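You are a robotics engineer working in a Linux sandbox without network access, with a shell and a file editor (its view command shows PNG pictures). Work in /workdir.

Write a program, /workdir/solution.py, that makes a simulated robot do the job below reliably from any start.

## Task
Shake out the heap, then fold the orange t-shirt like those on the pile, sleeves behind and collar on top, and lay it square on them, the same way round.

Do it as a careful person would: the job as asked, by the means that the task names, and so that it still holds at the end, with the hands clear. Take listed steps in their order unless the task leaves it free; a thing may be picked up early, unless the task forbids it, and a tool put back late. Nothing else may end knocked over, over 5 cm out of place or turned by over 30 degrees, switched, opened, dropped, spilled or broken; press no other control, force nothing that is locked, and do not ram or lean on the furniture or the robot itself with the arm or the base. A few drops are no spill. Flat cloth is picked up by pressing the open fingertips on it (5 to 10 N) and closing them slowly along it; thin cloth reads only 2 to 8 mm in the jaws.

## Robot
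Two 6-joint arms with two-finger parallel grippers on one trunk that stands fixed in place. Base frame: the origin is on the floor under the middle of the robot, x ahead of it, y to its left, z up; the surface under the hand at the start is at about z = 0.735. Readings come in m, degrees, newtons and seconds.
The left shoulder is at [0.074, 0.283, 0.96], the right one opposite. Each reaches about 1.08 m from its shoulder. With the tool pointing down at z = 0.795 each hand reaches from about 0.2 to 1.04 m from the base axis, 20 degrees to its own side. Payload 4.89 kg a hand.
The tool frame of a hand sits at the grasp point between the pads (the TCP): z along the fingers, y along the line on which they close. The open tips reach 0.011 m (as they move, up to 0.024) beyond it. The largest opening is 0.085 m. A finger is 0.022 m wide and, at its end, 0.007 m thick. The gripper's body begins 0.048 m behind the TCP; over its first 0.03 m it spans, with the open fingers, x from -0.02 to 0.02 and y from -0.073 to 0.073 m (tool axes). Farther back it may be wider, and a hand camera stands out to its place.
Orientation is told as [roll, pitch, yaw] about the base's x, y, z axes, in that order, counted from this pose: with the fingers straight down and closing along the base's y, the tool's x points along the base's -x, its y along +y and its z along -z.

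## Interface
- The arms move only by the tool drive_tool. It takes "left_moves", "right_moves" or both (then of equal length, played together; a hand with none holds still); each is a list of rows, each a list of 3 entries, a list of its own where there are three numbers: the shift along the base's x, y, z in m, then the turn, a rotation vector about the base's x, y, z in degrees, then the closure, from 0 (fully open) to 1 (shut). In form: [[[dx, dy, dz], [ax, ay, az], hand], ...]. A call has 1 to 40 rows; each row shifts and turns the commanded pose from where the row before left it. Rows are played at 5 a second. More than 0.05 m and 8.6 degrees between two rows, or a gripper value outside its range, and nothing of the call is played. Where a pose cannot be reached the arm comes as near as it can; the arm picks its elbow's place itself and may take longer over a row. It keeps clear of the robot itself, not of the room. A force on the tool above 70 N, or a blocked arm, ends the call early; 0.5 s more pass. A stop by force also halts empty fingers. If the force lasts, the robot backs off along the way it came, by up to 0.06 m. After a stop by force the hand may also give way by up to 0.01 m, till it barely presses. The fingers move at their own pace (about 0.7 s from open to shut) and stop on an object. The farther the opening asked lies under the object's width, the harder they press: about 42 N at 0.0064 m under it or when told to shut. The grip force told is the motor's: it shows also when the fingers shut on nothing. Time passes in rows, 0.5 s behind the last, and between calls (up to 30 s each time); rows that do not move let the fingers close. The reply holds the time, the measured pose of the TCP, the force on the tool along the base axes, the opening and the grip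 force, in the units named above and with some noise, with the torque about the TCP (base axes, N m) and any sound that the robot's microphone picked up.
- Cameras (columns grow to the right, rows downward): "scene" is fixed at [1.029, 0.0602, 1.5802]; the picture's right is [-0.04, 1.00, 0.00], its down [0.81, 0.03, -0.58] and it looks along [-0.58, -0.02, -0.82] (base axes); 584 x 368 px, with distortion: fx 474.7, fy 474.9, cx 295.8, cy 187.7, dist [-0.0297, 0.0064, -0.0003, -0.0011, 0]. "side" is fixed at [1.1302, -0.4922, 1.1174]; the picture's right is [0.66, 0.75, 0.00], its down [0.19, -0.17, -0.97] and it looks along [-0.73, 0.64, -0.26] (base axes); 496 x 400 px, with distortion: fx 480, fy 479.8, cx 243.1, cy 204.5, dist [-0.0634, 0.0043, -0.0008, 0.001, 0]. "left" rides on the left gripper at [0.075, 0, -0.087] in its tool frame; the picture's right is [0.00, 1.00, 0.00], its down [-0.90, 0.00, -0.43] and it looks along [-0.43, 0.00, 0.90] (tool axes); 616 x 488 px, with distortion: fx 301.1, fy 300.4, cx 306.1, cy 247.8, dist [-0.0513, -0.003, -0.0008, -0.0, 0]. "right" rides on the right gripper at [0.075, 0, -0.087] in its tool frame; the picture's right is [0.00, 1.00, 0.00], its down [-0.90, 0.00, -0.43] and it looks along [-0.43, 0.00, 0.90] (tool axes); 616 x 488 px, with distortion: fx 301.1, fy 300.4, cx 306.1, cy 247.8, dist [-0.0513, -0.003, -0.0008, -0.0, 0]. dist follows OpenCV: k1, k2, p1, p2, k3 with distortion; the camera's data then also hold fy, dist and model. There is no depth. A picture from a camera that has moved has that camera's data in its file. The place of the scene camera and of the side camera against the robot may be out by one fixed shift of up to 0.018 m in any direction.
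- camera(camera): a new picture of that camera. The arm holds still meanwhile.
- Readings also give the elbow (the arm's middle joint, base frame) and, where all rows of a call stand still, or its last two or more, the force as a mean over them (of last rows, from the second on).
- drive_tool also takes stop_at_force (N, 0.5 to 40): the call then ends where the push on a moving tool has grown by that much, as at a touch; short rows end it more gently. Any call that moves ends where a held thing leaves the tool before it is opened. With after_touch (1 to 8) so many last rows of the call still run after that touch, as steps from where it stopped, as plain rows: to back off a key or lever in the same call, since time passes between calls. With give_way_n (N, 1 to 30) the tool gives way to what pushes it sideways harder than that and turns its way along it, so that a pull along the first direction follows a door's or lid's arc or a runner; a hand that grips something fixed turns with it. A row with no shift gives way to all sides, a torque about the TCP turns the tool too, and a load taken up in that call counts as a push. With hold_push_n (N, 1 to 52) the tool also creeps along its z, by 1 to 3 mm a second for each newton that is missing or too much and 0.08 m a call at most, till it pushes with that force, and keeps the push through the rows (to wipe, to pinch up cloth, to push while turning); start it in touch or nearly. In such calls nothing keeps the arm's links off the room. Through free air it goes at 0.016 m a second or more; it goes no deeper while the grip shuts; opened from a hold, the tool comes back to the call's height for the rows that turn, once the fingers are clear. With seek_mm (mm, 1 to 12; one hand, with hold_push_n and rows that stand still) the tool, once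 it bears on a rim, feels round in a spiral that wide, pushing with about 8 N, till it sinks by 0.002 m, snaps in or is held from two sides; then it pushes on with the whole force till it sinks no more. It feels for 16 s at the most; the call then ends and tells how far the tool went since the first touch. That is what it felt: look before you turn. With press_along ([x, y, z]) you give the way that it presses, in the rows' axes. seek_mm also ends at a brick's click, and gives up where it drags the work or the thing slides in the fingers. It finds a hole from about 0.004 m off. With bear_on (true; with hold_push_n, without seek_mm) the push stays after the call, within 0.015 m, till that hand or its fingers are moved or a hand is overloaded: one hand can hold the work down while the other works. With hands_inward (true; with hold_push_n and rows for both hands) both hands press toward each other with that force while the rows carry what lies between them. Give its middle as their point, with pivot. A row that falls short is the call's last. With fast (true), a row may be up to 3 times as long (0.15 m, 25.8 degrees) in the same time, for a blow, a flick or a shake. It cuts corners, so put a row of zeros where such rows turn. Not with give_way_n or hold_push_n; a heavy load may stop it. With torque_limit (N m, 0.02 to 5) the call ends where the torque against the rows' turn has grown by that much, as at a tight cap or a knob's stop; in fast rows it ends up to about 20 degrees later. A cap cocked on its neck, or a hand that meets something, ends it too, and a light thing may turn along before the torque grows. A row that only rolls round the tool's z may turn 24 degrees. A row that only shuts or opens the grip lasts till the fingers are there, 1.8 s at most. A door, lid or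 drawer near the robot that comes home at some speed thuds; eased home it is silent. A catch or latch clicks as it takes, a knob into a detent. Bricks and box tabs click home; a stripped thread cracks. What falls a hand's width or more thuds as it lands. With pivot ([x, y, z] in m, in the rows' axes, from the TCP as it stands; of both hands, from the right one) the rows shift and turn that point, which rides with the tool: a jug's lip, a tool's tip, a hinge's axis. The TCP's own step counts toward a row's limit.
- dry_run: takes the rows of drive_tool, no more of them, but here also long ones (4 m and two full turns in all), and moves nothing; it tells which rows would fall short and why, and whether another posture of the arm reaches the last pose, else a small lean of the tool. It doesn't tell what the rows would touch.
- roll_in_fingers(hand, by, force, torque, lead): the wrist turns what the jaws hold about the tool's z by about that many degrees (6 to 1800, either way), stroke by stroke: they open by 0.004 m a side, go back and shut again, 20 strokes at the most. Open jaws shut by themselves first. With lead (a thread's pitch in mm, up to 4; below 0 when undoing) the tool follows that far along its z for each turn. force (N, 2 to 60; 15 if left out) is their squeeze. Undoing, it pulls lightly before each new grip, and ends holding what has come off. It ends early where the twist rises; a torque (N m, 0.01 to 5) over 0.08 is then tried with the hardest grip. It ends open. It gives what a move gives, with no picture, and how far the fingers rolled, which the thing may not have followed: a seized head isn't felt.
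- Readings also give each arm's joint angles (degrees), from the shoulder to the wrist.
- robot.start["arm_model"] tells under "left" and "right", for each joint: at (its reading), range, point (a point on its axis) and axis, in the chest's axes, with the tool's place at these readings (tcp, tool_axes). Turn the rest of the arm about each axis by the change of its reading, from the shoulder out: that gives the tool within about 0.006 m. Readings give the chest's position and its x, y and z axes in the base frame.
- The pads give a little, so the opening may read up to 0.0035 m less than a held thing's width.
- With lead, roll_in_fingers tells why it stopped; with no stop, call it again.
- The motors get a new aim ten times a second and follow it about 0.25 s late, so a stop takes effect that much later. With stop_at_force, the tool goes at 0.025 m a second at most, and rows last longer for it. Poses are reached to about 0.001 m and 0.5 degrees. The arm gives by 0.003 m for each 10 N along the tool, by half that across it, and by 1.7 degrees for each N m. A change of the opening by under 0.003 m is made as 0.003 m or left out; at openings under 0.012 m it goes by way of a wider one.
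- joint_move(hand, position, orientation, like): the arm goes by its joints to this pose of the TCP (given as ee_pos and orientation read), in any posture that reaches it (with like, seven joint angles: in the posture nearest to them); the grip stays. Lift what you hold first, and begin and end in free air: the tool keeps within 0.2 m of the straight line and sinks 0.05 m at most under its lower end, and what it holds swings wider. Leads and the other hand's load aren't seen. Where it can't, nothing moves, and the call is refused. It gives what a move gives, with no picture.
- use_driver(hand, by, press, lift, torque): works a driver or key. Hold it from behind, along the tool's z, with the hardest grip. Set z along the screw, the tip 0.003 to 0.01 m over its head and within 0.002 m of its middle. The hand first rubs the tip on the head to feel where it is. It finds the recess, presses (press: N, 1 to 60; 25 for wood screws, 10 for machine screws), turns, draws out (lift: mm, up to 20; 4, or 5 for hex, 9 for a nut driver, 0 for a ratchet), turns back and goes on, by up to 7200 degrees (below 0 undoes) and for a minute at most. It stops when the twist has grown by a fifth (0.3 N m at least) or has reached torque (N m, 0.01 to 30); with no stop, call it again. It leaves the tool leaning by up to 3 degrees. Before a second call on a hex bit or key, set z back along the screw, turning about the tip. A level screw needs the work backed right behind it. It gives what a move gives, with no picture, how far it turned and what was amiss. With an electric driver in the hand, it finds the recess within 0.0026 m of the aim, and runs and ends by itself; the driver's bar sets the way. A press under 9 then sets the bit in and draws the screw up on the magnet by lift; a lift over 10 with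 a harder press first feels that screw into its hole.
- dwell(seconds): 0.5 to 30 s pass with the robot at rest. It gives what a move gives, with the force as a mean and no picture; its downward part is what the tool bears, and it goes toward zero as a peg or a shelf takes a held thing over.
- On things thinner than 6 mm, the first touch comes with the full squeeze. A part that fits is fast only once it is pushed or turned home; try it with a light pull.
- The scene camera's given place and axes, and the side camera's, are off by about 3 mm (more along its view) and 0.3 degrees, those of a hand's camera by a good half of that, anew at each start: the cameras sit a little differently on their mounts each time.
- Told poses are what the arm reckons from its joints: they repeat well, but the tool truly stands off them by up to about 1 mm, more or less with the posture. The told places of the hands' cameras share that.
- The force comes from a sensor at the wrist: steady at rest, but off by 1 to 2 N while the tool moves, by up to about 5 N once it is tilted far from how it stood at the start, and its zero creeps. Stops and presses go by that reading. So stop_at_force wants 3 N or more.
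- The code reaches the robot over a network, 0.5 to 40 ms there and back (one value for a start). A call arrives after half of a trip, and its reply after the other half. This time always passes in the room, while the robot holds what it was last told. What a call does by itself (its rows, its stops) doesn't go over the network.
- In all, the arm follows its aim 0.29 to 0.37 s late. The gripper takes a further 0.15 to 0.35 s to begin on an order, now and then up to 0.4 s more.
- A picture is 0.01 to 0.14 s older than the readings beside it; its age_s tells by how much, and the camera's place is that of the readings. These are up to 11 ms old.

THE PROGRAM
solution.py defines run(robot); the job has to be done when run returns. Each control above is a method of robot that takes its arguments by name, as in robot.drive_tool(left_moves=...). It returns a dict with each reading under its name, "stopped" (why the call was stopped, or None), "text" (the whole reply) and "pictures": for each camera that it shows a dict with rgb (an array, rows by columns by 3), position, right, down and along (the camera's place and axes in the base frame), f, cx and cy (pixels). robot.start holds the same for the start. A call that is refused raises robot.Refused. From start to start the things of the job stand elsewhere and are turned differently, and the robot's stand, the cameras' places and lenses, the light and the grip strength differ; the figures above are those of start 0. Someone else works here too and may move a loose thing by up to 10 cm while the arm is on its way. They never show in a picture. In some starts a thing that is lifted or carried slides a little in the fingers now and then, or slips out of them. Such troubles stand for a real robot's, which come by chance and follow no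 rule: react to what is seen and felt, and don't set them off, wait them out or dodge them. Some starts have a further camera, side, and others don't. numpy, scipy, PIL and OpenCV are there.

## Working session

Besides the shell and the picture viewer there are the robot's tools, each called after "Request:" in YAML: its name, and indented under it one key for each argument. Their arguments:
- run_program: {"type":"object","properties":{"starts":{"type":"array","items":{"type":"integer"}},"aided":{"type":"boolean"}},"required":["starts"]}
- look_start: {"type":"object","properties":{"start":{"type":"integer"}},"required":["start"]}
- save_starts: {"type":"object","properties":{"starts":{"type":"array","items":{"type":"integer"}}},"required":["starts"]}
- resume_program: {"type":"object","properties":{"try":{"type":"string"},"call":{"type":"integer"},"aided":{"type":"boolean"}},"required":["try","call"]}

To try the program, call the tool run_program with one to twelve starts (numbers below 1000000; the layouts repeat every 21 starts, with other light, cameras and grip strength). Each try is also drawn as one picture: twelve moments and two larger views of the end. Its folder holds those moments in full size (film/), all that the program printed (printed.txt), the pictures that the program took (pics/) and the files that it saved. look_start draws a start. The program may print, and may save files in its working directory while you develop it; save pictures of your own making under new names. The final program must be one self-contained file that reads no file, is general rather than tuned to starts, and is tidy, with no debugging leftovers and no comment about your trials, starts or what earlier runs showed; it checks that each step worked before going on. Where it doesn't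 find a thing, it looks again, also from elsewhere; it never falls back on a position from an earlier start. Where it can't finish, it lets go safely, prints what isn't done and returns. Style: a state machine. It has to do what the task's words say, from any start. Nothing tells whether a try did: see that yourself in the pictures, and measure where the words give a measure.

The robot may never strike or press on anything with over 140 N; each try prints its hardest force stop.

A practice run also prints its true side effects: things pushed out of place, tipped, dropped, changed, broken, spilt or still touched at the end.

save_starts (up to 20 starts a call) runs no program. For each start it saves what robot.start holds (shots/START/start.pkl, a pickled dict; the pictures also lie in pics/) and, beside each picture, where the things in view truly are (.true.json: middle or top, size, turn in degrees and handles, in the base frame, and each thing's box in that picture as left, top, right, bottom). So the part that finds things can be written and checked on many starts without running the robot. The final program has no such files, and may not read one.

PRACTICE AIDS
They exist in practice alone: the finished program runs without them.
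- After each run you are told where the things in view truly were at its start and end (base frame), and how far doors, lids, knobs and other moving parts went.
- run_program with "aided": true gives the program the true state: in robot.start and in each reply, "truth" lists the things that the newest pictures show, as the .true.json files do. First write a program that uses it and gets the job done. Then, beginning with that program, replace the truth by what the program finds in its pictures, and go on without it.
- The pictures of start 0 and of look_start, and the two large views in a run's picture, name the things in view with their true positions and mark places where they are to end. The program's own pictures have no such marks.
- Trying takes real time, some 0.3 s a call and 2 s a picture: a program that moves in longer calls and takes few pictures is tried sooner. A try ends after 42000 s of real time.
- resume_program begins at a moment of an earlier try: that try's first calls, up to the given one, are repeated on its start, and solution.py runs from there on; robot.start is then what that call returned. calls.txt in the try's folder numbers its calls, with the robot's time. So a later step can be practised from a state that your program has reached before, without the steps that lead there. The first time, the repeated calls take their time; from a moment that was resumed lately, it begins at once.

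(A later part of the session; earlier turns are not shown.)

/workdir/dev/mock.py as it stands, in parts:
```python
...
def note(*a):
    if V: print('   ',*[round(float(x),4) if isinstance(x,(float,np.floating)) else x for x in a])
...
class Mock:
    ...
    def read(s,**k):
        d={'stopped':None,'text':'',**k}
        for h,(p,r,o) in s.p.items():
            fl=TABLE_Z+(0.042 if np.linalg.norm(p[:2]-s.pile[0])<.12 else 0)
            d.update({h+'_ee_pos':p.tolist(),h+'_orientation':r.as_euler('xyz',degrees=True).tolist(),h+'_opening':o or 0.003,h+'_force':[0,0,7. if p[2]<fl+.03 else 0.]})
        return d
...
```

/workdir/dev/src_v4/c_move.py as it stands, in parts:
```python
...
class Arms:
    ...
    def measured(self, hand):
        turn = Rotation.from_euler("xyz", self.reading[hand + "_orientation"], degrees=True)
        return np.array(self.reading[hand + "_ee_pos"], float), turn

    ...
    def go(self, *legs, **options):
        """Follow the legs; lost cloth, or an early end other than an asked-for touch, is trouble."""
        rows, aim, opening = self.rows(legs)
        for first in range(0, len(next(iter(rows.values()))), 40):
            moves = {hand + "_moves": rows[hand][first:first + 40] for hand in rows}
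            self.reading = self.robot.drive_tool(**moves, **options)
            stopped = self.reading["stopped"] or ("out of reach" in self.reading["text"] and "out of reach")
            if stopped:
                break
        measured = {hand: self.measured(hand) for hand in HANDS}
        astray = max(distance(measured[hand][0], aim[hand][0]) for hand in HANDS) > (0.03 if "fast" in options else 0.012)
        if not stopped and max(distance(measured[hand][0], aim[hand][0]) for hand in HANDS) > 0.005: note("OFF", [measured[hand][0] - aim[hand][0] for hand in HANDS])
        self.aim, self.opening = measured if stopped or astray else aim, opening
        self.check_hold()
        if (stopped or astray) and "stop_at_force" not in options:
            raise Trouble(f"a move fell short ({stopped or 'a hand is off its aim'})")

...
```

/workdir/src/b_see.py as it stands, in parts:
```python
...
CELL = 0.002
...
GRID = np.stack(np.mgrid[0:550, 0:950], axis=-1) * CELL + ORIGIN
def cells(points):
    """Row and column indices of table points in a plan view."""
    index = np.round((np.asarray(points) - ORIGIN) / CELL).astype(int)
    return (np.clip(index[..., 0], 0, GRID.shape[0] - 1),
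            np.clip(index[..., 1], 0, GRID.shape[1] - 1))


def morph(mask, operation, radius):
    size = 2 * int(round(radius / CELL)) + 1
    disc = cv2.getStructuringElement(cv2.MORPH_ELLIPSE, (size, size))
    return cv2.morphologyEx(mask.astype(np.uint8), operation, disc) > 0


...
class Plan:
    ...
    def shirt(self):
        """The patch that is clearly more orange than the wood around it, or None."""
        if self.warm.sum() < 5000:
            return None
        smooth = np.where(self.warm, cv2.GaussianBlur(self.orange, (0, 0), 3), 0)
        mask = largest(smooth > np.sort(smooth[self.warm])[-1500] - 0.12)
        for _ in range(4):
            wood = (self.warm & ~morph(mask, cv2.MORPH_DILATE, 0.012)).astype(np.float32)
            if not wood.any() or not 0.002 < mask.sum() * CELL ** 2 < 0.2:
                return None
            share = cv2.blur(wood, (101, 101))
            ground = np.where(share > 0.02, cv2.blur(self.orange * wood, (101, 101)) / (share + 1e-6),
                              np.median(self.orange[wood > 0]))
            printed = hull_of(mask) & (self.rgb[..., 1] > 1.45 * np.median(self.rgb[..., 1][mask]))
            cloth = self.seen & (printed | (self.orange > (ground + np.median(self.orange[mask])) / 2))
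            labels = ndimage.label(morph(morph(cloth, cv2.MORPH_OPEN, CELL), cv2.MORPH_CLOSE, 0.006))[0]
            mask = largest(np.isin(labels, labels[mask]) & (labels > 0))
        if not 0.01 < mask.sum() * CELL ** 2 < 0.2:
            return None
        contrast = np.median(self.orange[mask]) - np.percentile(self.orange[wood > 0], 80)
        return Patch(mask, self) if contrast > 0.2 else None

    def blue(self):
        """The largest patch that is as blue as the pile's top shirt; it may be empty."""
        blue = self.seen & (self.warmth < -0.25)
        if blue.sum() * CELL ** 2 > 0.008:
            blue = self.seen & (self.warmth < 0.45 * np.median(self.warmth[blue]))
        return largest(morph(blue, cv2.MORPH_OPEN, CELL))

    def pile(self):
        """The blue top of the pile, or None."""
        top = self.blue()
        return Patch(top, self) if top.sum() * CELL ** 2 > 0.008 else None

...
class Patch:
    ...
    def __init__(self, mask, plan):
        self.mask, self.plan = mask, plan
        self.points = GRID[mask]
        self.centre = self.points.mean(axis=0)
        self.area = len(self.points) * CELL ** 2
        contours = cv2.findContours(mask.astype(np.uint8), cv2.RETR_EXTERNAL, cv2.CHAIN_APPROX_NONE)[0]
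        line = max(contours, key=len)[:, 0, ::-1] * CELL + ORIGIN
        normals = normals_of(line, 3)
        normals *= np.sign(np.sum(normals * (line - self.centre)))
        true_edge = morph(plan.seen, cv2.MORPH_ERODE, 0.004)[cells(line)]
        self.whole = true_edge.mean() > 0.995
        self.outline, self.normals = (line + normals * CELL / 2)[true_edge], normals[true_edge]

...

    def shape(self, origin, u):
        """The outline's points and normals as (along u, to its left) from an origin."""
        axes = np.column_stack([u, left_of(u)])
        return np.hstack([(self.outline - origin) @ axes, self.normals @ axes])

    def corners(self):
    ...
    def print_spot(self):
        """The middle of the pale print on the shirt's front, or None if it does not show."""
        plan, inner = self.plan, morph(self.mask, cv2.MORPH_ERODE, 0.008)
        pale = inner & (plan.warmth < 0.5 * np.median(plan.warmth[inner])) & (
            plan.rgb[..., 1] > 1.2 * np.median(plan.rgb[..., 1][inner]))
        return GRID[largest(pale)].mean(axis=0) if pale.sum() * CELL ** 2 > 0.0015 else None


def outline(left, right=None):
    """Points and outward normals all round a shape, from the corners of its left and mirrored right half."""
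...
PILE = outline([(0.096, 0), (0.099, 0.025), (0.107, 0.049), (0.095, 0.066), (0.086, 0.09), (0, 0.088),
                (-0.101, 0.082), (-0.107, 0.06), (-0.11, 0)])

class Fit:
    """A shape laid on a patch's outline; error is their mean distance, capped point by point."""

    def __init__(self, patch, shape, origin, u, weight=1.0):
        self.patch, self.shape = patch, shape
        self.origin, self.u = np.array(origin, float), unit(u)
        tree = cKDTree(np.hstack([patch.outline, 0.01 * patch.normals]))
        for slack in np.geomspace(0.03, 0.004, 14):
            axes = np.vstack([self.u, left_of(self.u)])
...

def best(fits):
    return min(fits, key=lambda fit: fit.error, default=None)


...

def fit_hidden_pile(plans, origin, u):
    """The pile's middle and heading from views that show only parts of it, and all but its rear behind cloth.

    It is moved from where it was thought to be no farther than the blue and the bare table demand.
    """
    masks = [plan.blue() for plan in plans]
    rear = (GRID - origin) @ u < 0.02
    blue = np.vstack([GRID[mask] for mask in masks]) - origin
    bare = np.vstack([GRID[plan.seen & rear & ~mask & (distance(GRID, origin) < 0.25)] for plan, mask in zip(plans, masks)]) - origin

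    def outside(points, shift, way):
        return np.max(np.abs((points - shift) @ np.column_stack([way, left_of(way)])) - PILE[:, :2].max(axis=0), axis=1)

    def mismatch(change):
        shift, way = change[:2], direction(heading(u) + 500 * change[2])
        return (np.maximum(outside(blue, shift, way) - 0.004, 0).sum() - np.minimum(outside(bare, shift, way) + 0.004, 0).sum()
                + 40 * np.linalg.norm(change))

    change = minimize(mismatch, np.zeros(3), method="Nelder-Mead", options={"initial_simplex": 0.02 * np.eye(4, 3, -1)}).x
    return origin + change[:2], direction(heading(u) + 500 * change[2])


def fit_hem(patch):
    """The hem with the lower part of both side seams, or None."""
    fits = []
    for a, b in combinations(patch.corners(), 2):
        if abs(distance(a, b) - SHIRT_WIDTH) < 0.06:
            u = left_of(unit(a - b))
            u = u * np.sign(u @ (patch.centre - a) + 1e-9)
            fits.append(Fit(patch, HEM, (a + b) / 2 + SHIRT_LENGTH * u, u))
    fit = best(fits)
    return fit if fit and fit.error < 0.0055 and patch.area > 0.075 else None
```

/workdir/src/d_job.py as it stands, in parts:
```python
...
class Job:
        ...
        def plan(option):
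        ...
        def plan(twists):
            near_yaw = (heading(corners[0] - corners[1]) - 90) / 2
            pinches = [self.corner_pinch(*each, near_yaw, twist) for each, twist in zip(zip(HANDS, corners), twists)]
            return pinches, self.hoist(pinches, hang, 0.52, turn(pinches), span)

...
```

View /workdir/dev/o.png

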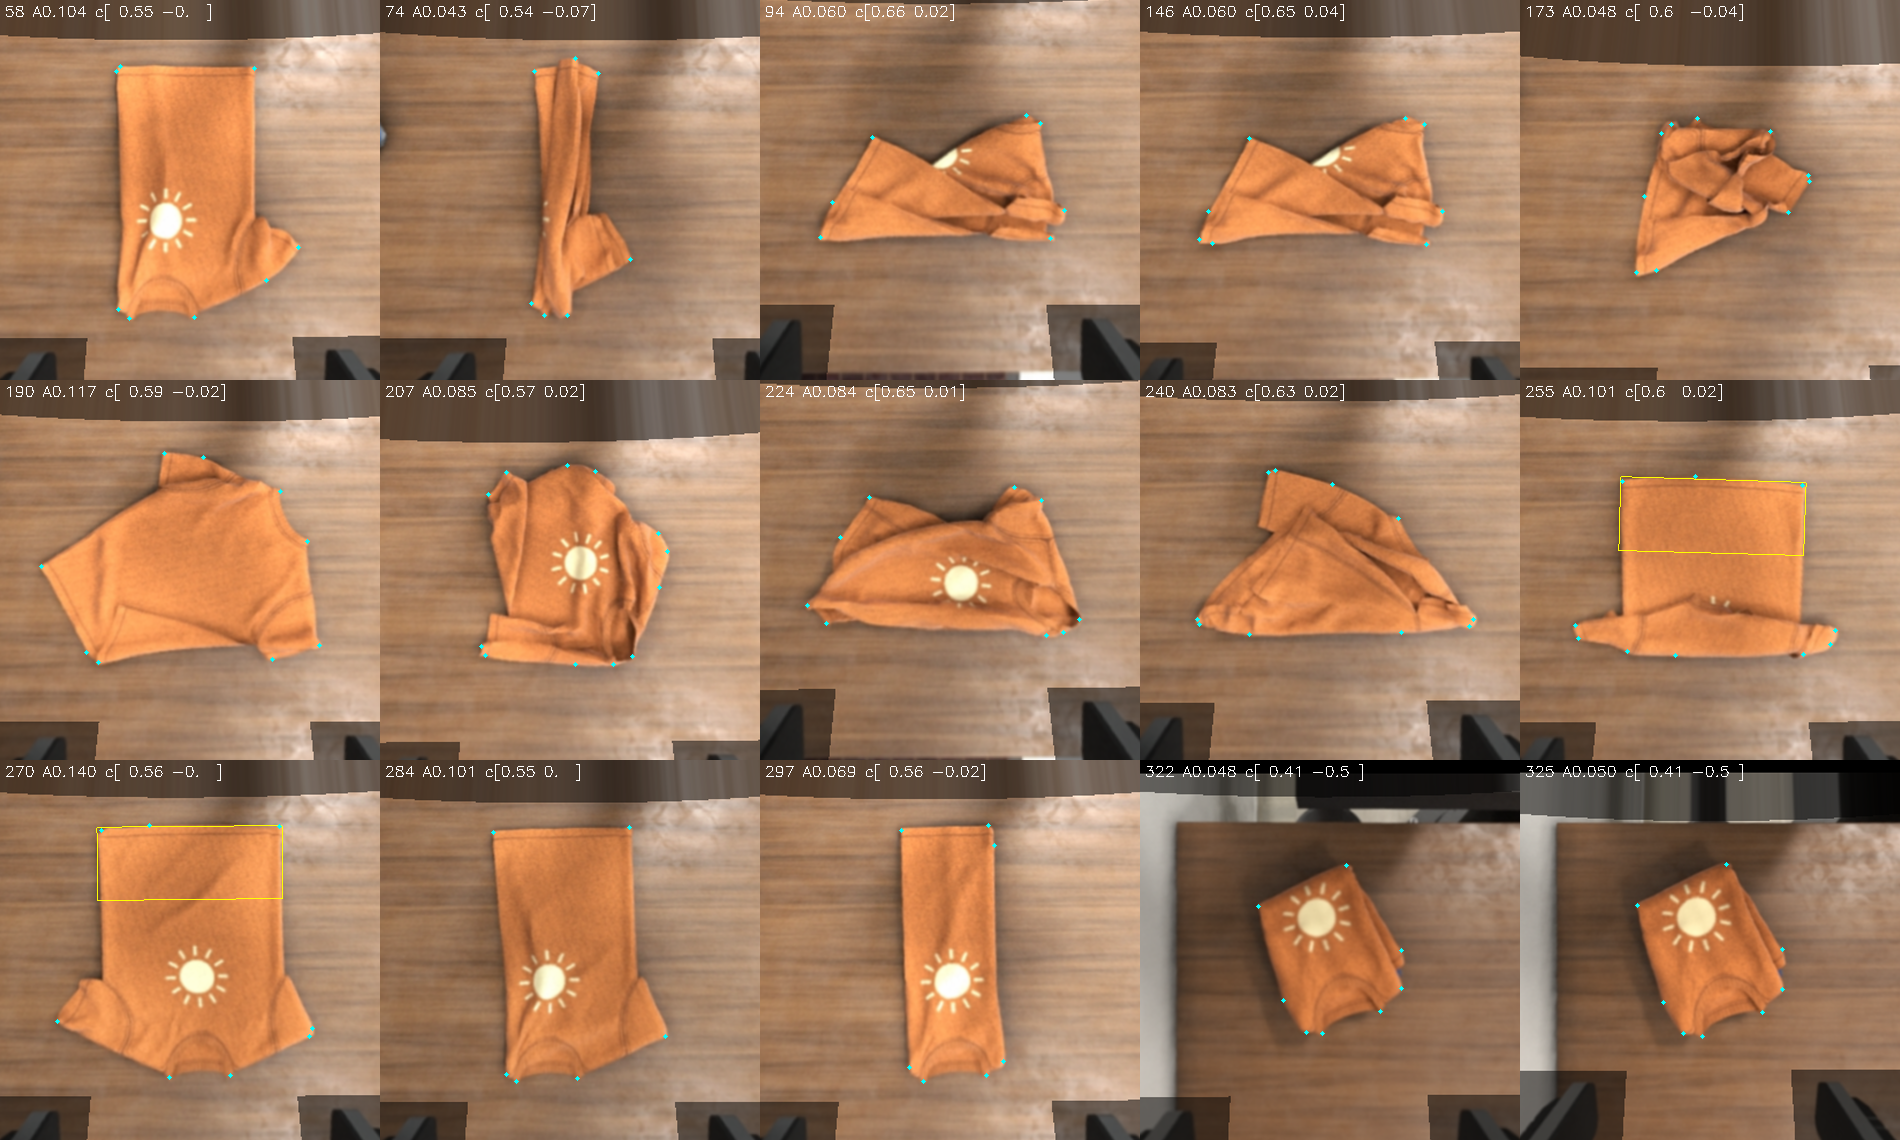

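```bash
cd /workdir && cat > src/a_head.py <<'E'
"""Shake out the orange t-shirt, fold it like those on the pile and lay it on them.

A state machine. After each step a hand camera looks at the shirt, and its outline tells what it needs next:
shaking out, spreading, folding either side behind, or doubling onto the pile. The folded shirt is measured
against the pile, and is taken back and folded again if it is not neat.
"""
from collections import Counter
from contextlib import suppress
from dataclasses import dataclass, field, replace
from enum import Enum, auto
from itertools import combinations, product

import cv2
import numpy as np
from scipy import ndimage
from scipy.interpolate import CubicHermiteSpline
from scipy.optimize import minimize
from scipy.spatial import cKDTree
from scipy.spatial.transform import Rotation

HANDS = ("left", "right")
OPEN = 0.0852
TABLE_Z = 0.735
PILE_HEIGHT = 0.042
PILE_RIM_Z = TABLE_Z + PILE_HEIGHT - 0.007    # where the top shirt's rounded outline lies
PACKET_RIM_Z = TABLE_Z + PILE_HEIGHT + 0.018  # likewise for the orange shirt, once it lies folded on the pile
SHIRT_RIM_Z = TABLE_Z + 0.004                 # and while it lies on the table
SHIRT_LENGTH, SHIRT_WIDTH = 0.435, 0.322
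PRINT_PLACE = -0.168                          # the middle of the print on the chest, from the neck points
FOLDED_SIZE = np.array([0.229, 0.189])
STRIP_WIDTH = 0.164                           # less than the pile's, as the side folds spread when it is doubled
X, Y = np.eye(2)


def unit(vector):
    return np.asarray(vector, float) / np.linalg.norm(vector)


def distance(a, b):
    return np.linalg.norm(np.subtract(a, b), axis=-1)


def left_of(u):
    return np.array([-u[1], u[0]])


def heading(u):
    return np.degrees(np.arctan2(u[1], u[0]))


def direction(degrees):
    return np.array([np.cos(np.radians(degrees)), np.sin(np.radians(degrees))])


def wrapped(degrees, period=360):
    return (degrees + period / 2) % period - period / 2


class Frame:
    """A place on the table with a heading u, toward the collar, and v to its left."""

    def __init__(self, origin, u):
        self.origin, self.u = np.array(origin, float), unit(u)

    @property
    def v(self):
        return left_of(self.u)

    @property
    def axes(self):
        return np.vstack([self.u, self.v])

    def at(self, along, across):
        return self.origin + along * self.u + across * self.v

    def local(self, points):
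        return (points - self.origin) @ self.axes.T
E
python3 - <<'E'
p='/workdir/src/b_see.py'; s=open(p).read()
def rep(old,new,n=1):
    global s
    assert s.count(old)>=1,old
    s=s.replace(old,new)
rep('''def morph(mask, operation, radius):''','''def area_of(mask):
    return np.count_nonzero(mask) * CELL ** 2


def morph(mask, operation, radius):''')
rep('''if not wood.any() or not 0.002 < mask.sum() * CELL ** 2 < 0.2:''','''if not wood.any() or not 0.002 < area_of(mask) < 0.2:''')
rep('''if not 0.01 < mask.sum() * CELL ** 2 < 0.2:''','''if not 0.01 < area_of(mask) < 0.2:''')
rep('''if blue.sum() * CELL ** 2 > 0.008:''','''if area_of(blue) > 0.008:''')
rep('''if top.sum() * CELL ** 2 > 0.008 else''','''if area_of(top) > 0.008 else''')
rep('''self.area = len(self.points) * CELL ** 2''','''self.area = area_of(mask)''')
rep('''if pale.sum() * CELL ** 2 > 0.0015 else''','''if area_of(pale) > 0.0015 else''')
rep('''    def shape(self, origin, u):
        """The outline's points and normals as (along u, to its left) from an origin."""
        axes = np.column_stack([u, left_of(u)])
        return np.hstack([(self.outline - origin) @ axes, self.normals @ axes])
''','''    def shape(self, frame):
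        """The outline's points and normals in a frame."""
        return np.hstack([frame.local(self.outline), self.normals @ frame.axes.T])
''')
rep(s[s.index('class Fit:'):s.index('def best(fits)')],'''class Fit(Frame):
    """A shape laid on a patch's outline; error is their mean distance, capped point by point."""

    def __init__(self, patch, shape, origin, u, weight=1.0):
        super().__init__(origin, u)
        self.patch, self.shape = patch, shape
        tree = cKDTree(np.hstack([patch.outline, 0.01 * patch.normals]))
        for slack in np.geomspace(0.03, 0.004, 14):
            points, normals = self.origin + shape[:, :2] @ self.axes, shape[:, 2:] @ self.axes
            gap = patch.outline[tree.query(np.hstack([points, 0.01 * normals]))[1]] - points
            apart = np.linalg.norm(gap, axis=1)
            seen = patch.plan.seen[cells(points)]
            trust = weight * seen / (1 + (apart / slack) ** 2)
            pivot = np.average(points, axis=0, weights=trust + 1e-9)
            arm = points - pivot
            lever = np.column_stack([normals, arm[:, 0] * normals[:, 1] - arm[:, 1] * normals[:, 0]])
            step = np.linalg.solve((lever.T * trust) @ lever + np.diag([0.5, 0.5, 0.01]),
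                                   (lever.T * trust) @ np.sum(gap * normals, axis=1))
            turn = Rotation.from_rotvec([0, 0, step[2]]).as_matrix()[:2, :2]
            self.origin, self.u = pivot + step[:2] + turn @ (self.origin - pivot), turn @ self.u
        self.error = np.where(seen, np.minimum(apart, 0.03), 0.005).mean()

    def near(self, along, across):
        """A point of the shape, placed by the stretch of outline around it."""
        weight = np.exp(-np.sum((self.shape[:, :2] - [along, across]) ** 2, axis=1) / (2 * 0.07 ** 2))
        return Fit(self.patch, self.shape, self.origin, self.u, weight).at(along, across)


''')
rep(s[s.index('def fit_hidden_pile('):s.index('def fit_hem(')],'''def fit_hidden_pile(plans, thought):
    """The pile's frame, from views in which cloth may hide its collar end.

    It lies no farther from where it was thought to be than the blue and the bare table in the views demand.
    """
    masks = [plan.blue() for plan in plans]
    clear = (thought.local(GRID)[..., 0] < 0.02) & (distance(GRID, thought.origin) < 0.25)
    blue = np.vstack([GRID[mask] for mask in masks])
    bare = np.vstack([GRID[plan.seen & clear & ~mask] for plan, mask in zip(plans, masks)])

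    def changed(change):
        return Frame(thought.origin + change[:2], direction(heading(thought.u) + 500 * change[2]))

    def mismatch(change):
        blue_out, bare_out = (np.max(np.abs(changed(change).local(points)) - PILE[:, :2].max(axis=0), axis=1)
                              for points in (blue, bare))
        return (np.maximum(blue_out - 0.004, 0).sum() + np.maximum(-bare_out - 0.004, 0).sum()
                + 40 * np.linalg.norm(change))

    first_steps = {"initial_simplex": 0.02 * np.eye(4, 3, -1)}
    return changed(minimize(mismatch, np.zeros(3), method="Nelder-Mead", options=first_steps).x)


''')
s+='''

def faults(packet, pile):
    """How far the folded shirt is from lying neatly on the pile, each fault as a share of what is allowed."""
    shape, print_spot = packet.shape(pile), packet.print_spot()
    low, high = np.percentile(shape[:, :2], [0.5, 99.5], axis=0)
    misfit = [low + FOLDED_SIZE / 2, high - FOLDED_SIZE / 2, high - low - FOLDED_SIZE]
    sides = [(shape[:, :2] @ out)[shape[:, 2:] @ out > 0.7] for out in (-X, Y, -Y)]
    beside = ndimage.distance_transform_edt(~packet.mask) * CELL
    return {"its size and edges": np.abs(misfit).max() / 0.022,
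            "the pile showing": beside[packet.plan.blue() & (beside < 0.05)].max(initial=0) / 0.02,
            "cloth sticking out": max(np.percentile(side, 98) - np.median(side) for side in sides) / 0.015,
            "its squareness": (1 - packet.area / np.prod(high - low)) / 0.195,
            "its front being off the middle":
                np.inf if print_spot is None else abs((print_spot - packet.centre) @ pile.v) / 0.018}
'''
open(p,'w').write(s)

p='/workdir/src/c_move.py'; s=open(p).read()
rep('''        astray = max(distance(measured[hand][0], aim[hand][0]) for hand in HANDS) > (0.03 if "fast" in options else 0.012)
        if not stopped and max(distance(measured[hand][0], aim[hand][0]) for hand in HANDS) > 0.005: note("OFF", [measured[hand][0] - aim[hand][0] for hand in HANDS])
''','''        leeway = 0.03 if "fast" in options else 0.012
        astray = any(distance(measured[hand][0], aim[hand][0]) > leeway for hand in HANDS)
''')
open(p,'w').write(s)
E
awk 'length>120{print FILENAME": "FNR": "length}' src/*.py
```

```text
src/d_job.py: 100: 139
src/d_job.py: 248: 124
src/d_job.py: 251: 127
src/d_job.py: 272: 122
src/d_job.py: 289: 122
src/d_job.py: 302: 143
src/d_job.py: 303: 123
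src/d_job.py: 355: 137
src/d_job.py: 369: 202
src/d_job.py: 401: 121
src/d_job.py: 431: 121
src/d_job.py: 466: 124
src/d_job.py: 487: 141
src/d_job.py: 533: 121
src/d_job.py: 535: 227
src/d_job.py: 565: 122
src/d_job.py: 566: 125
```

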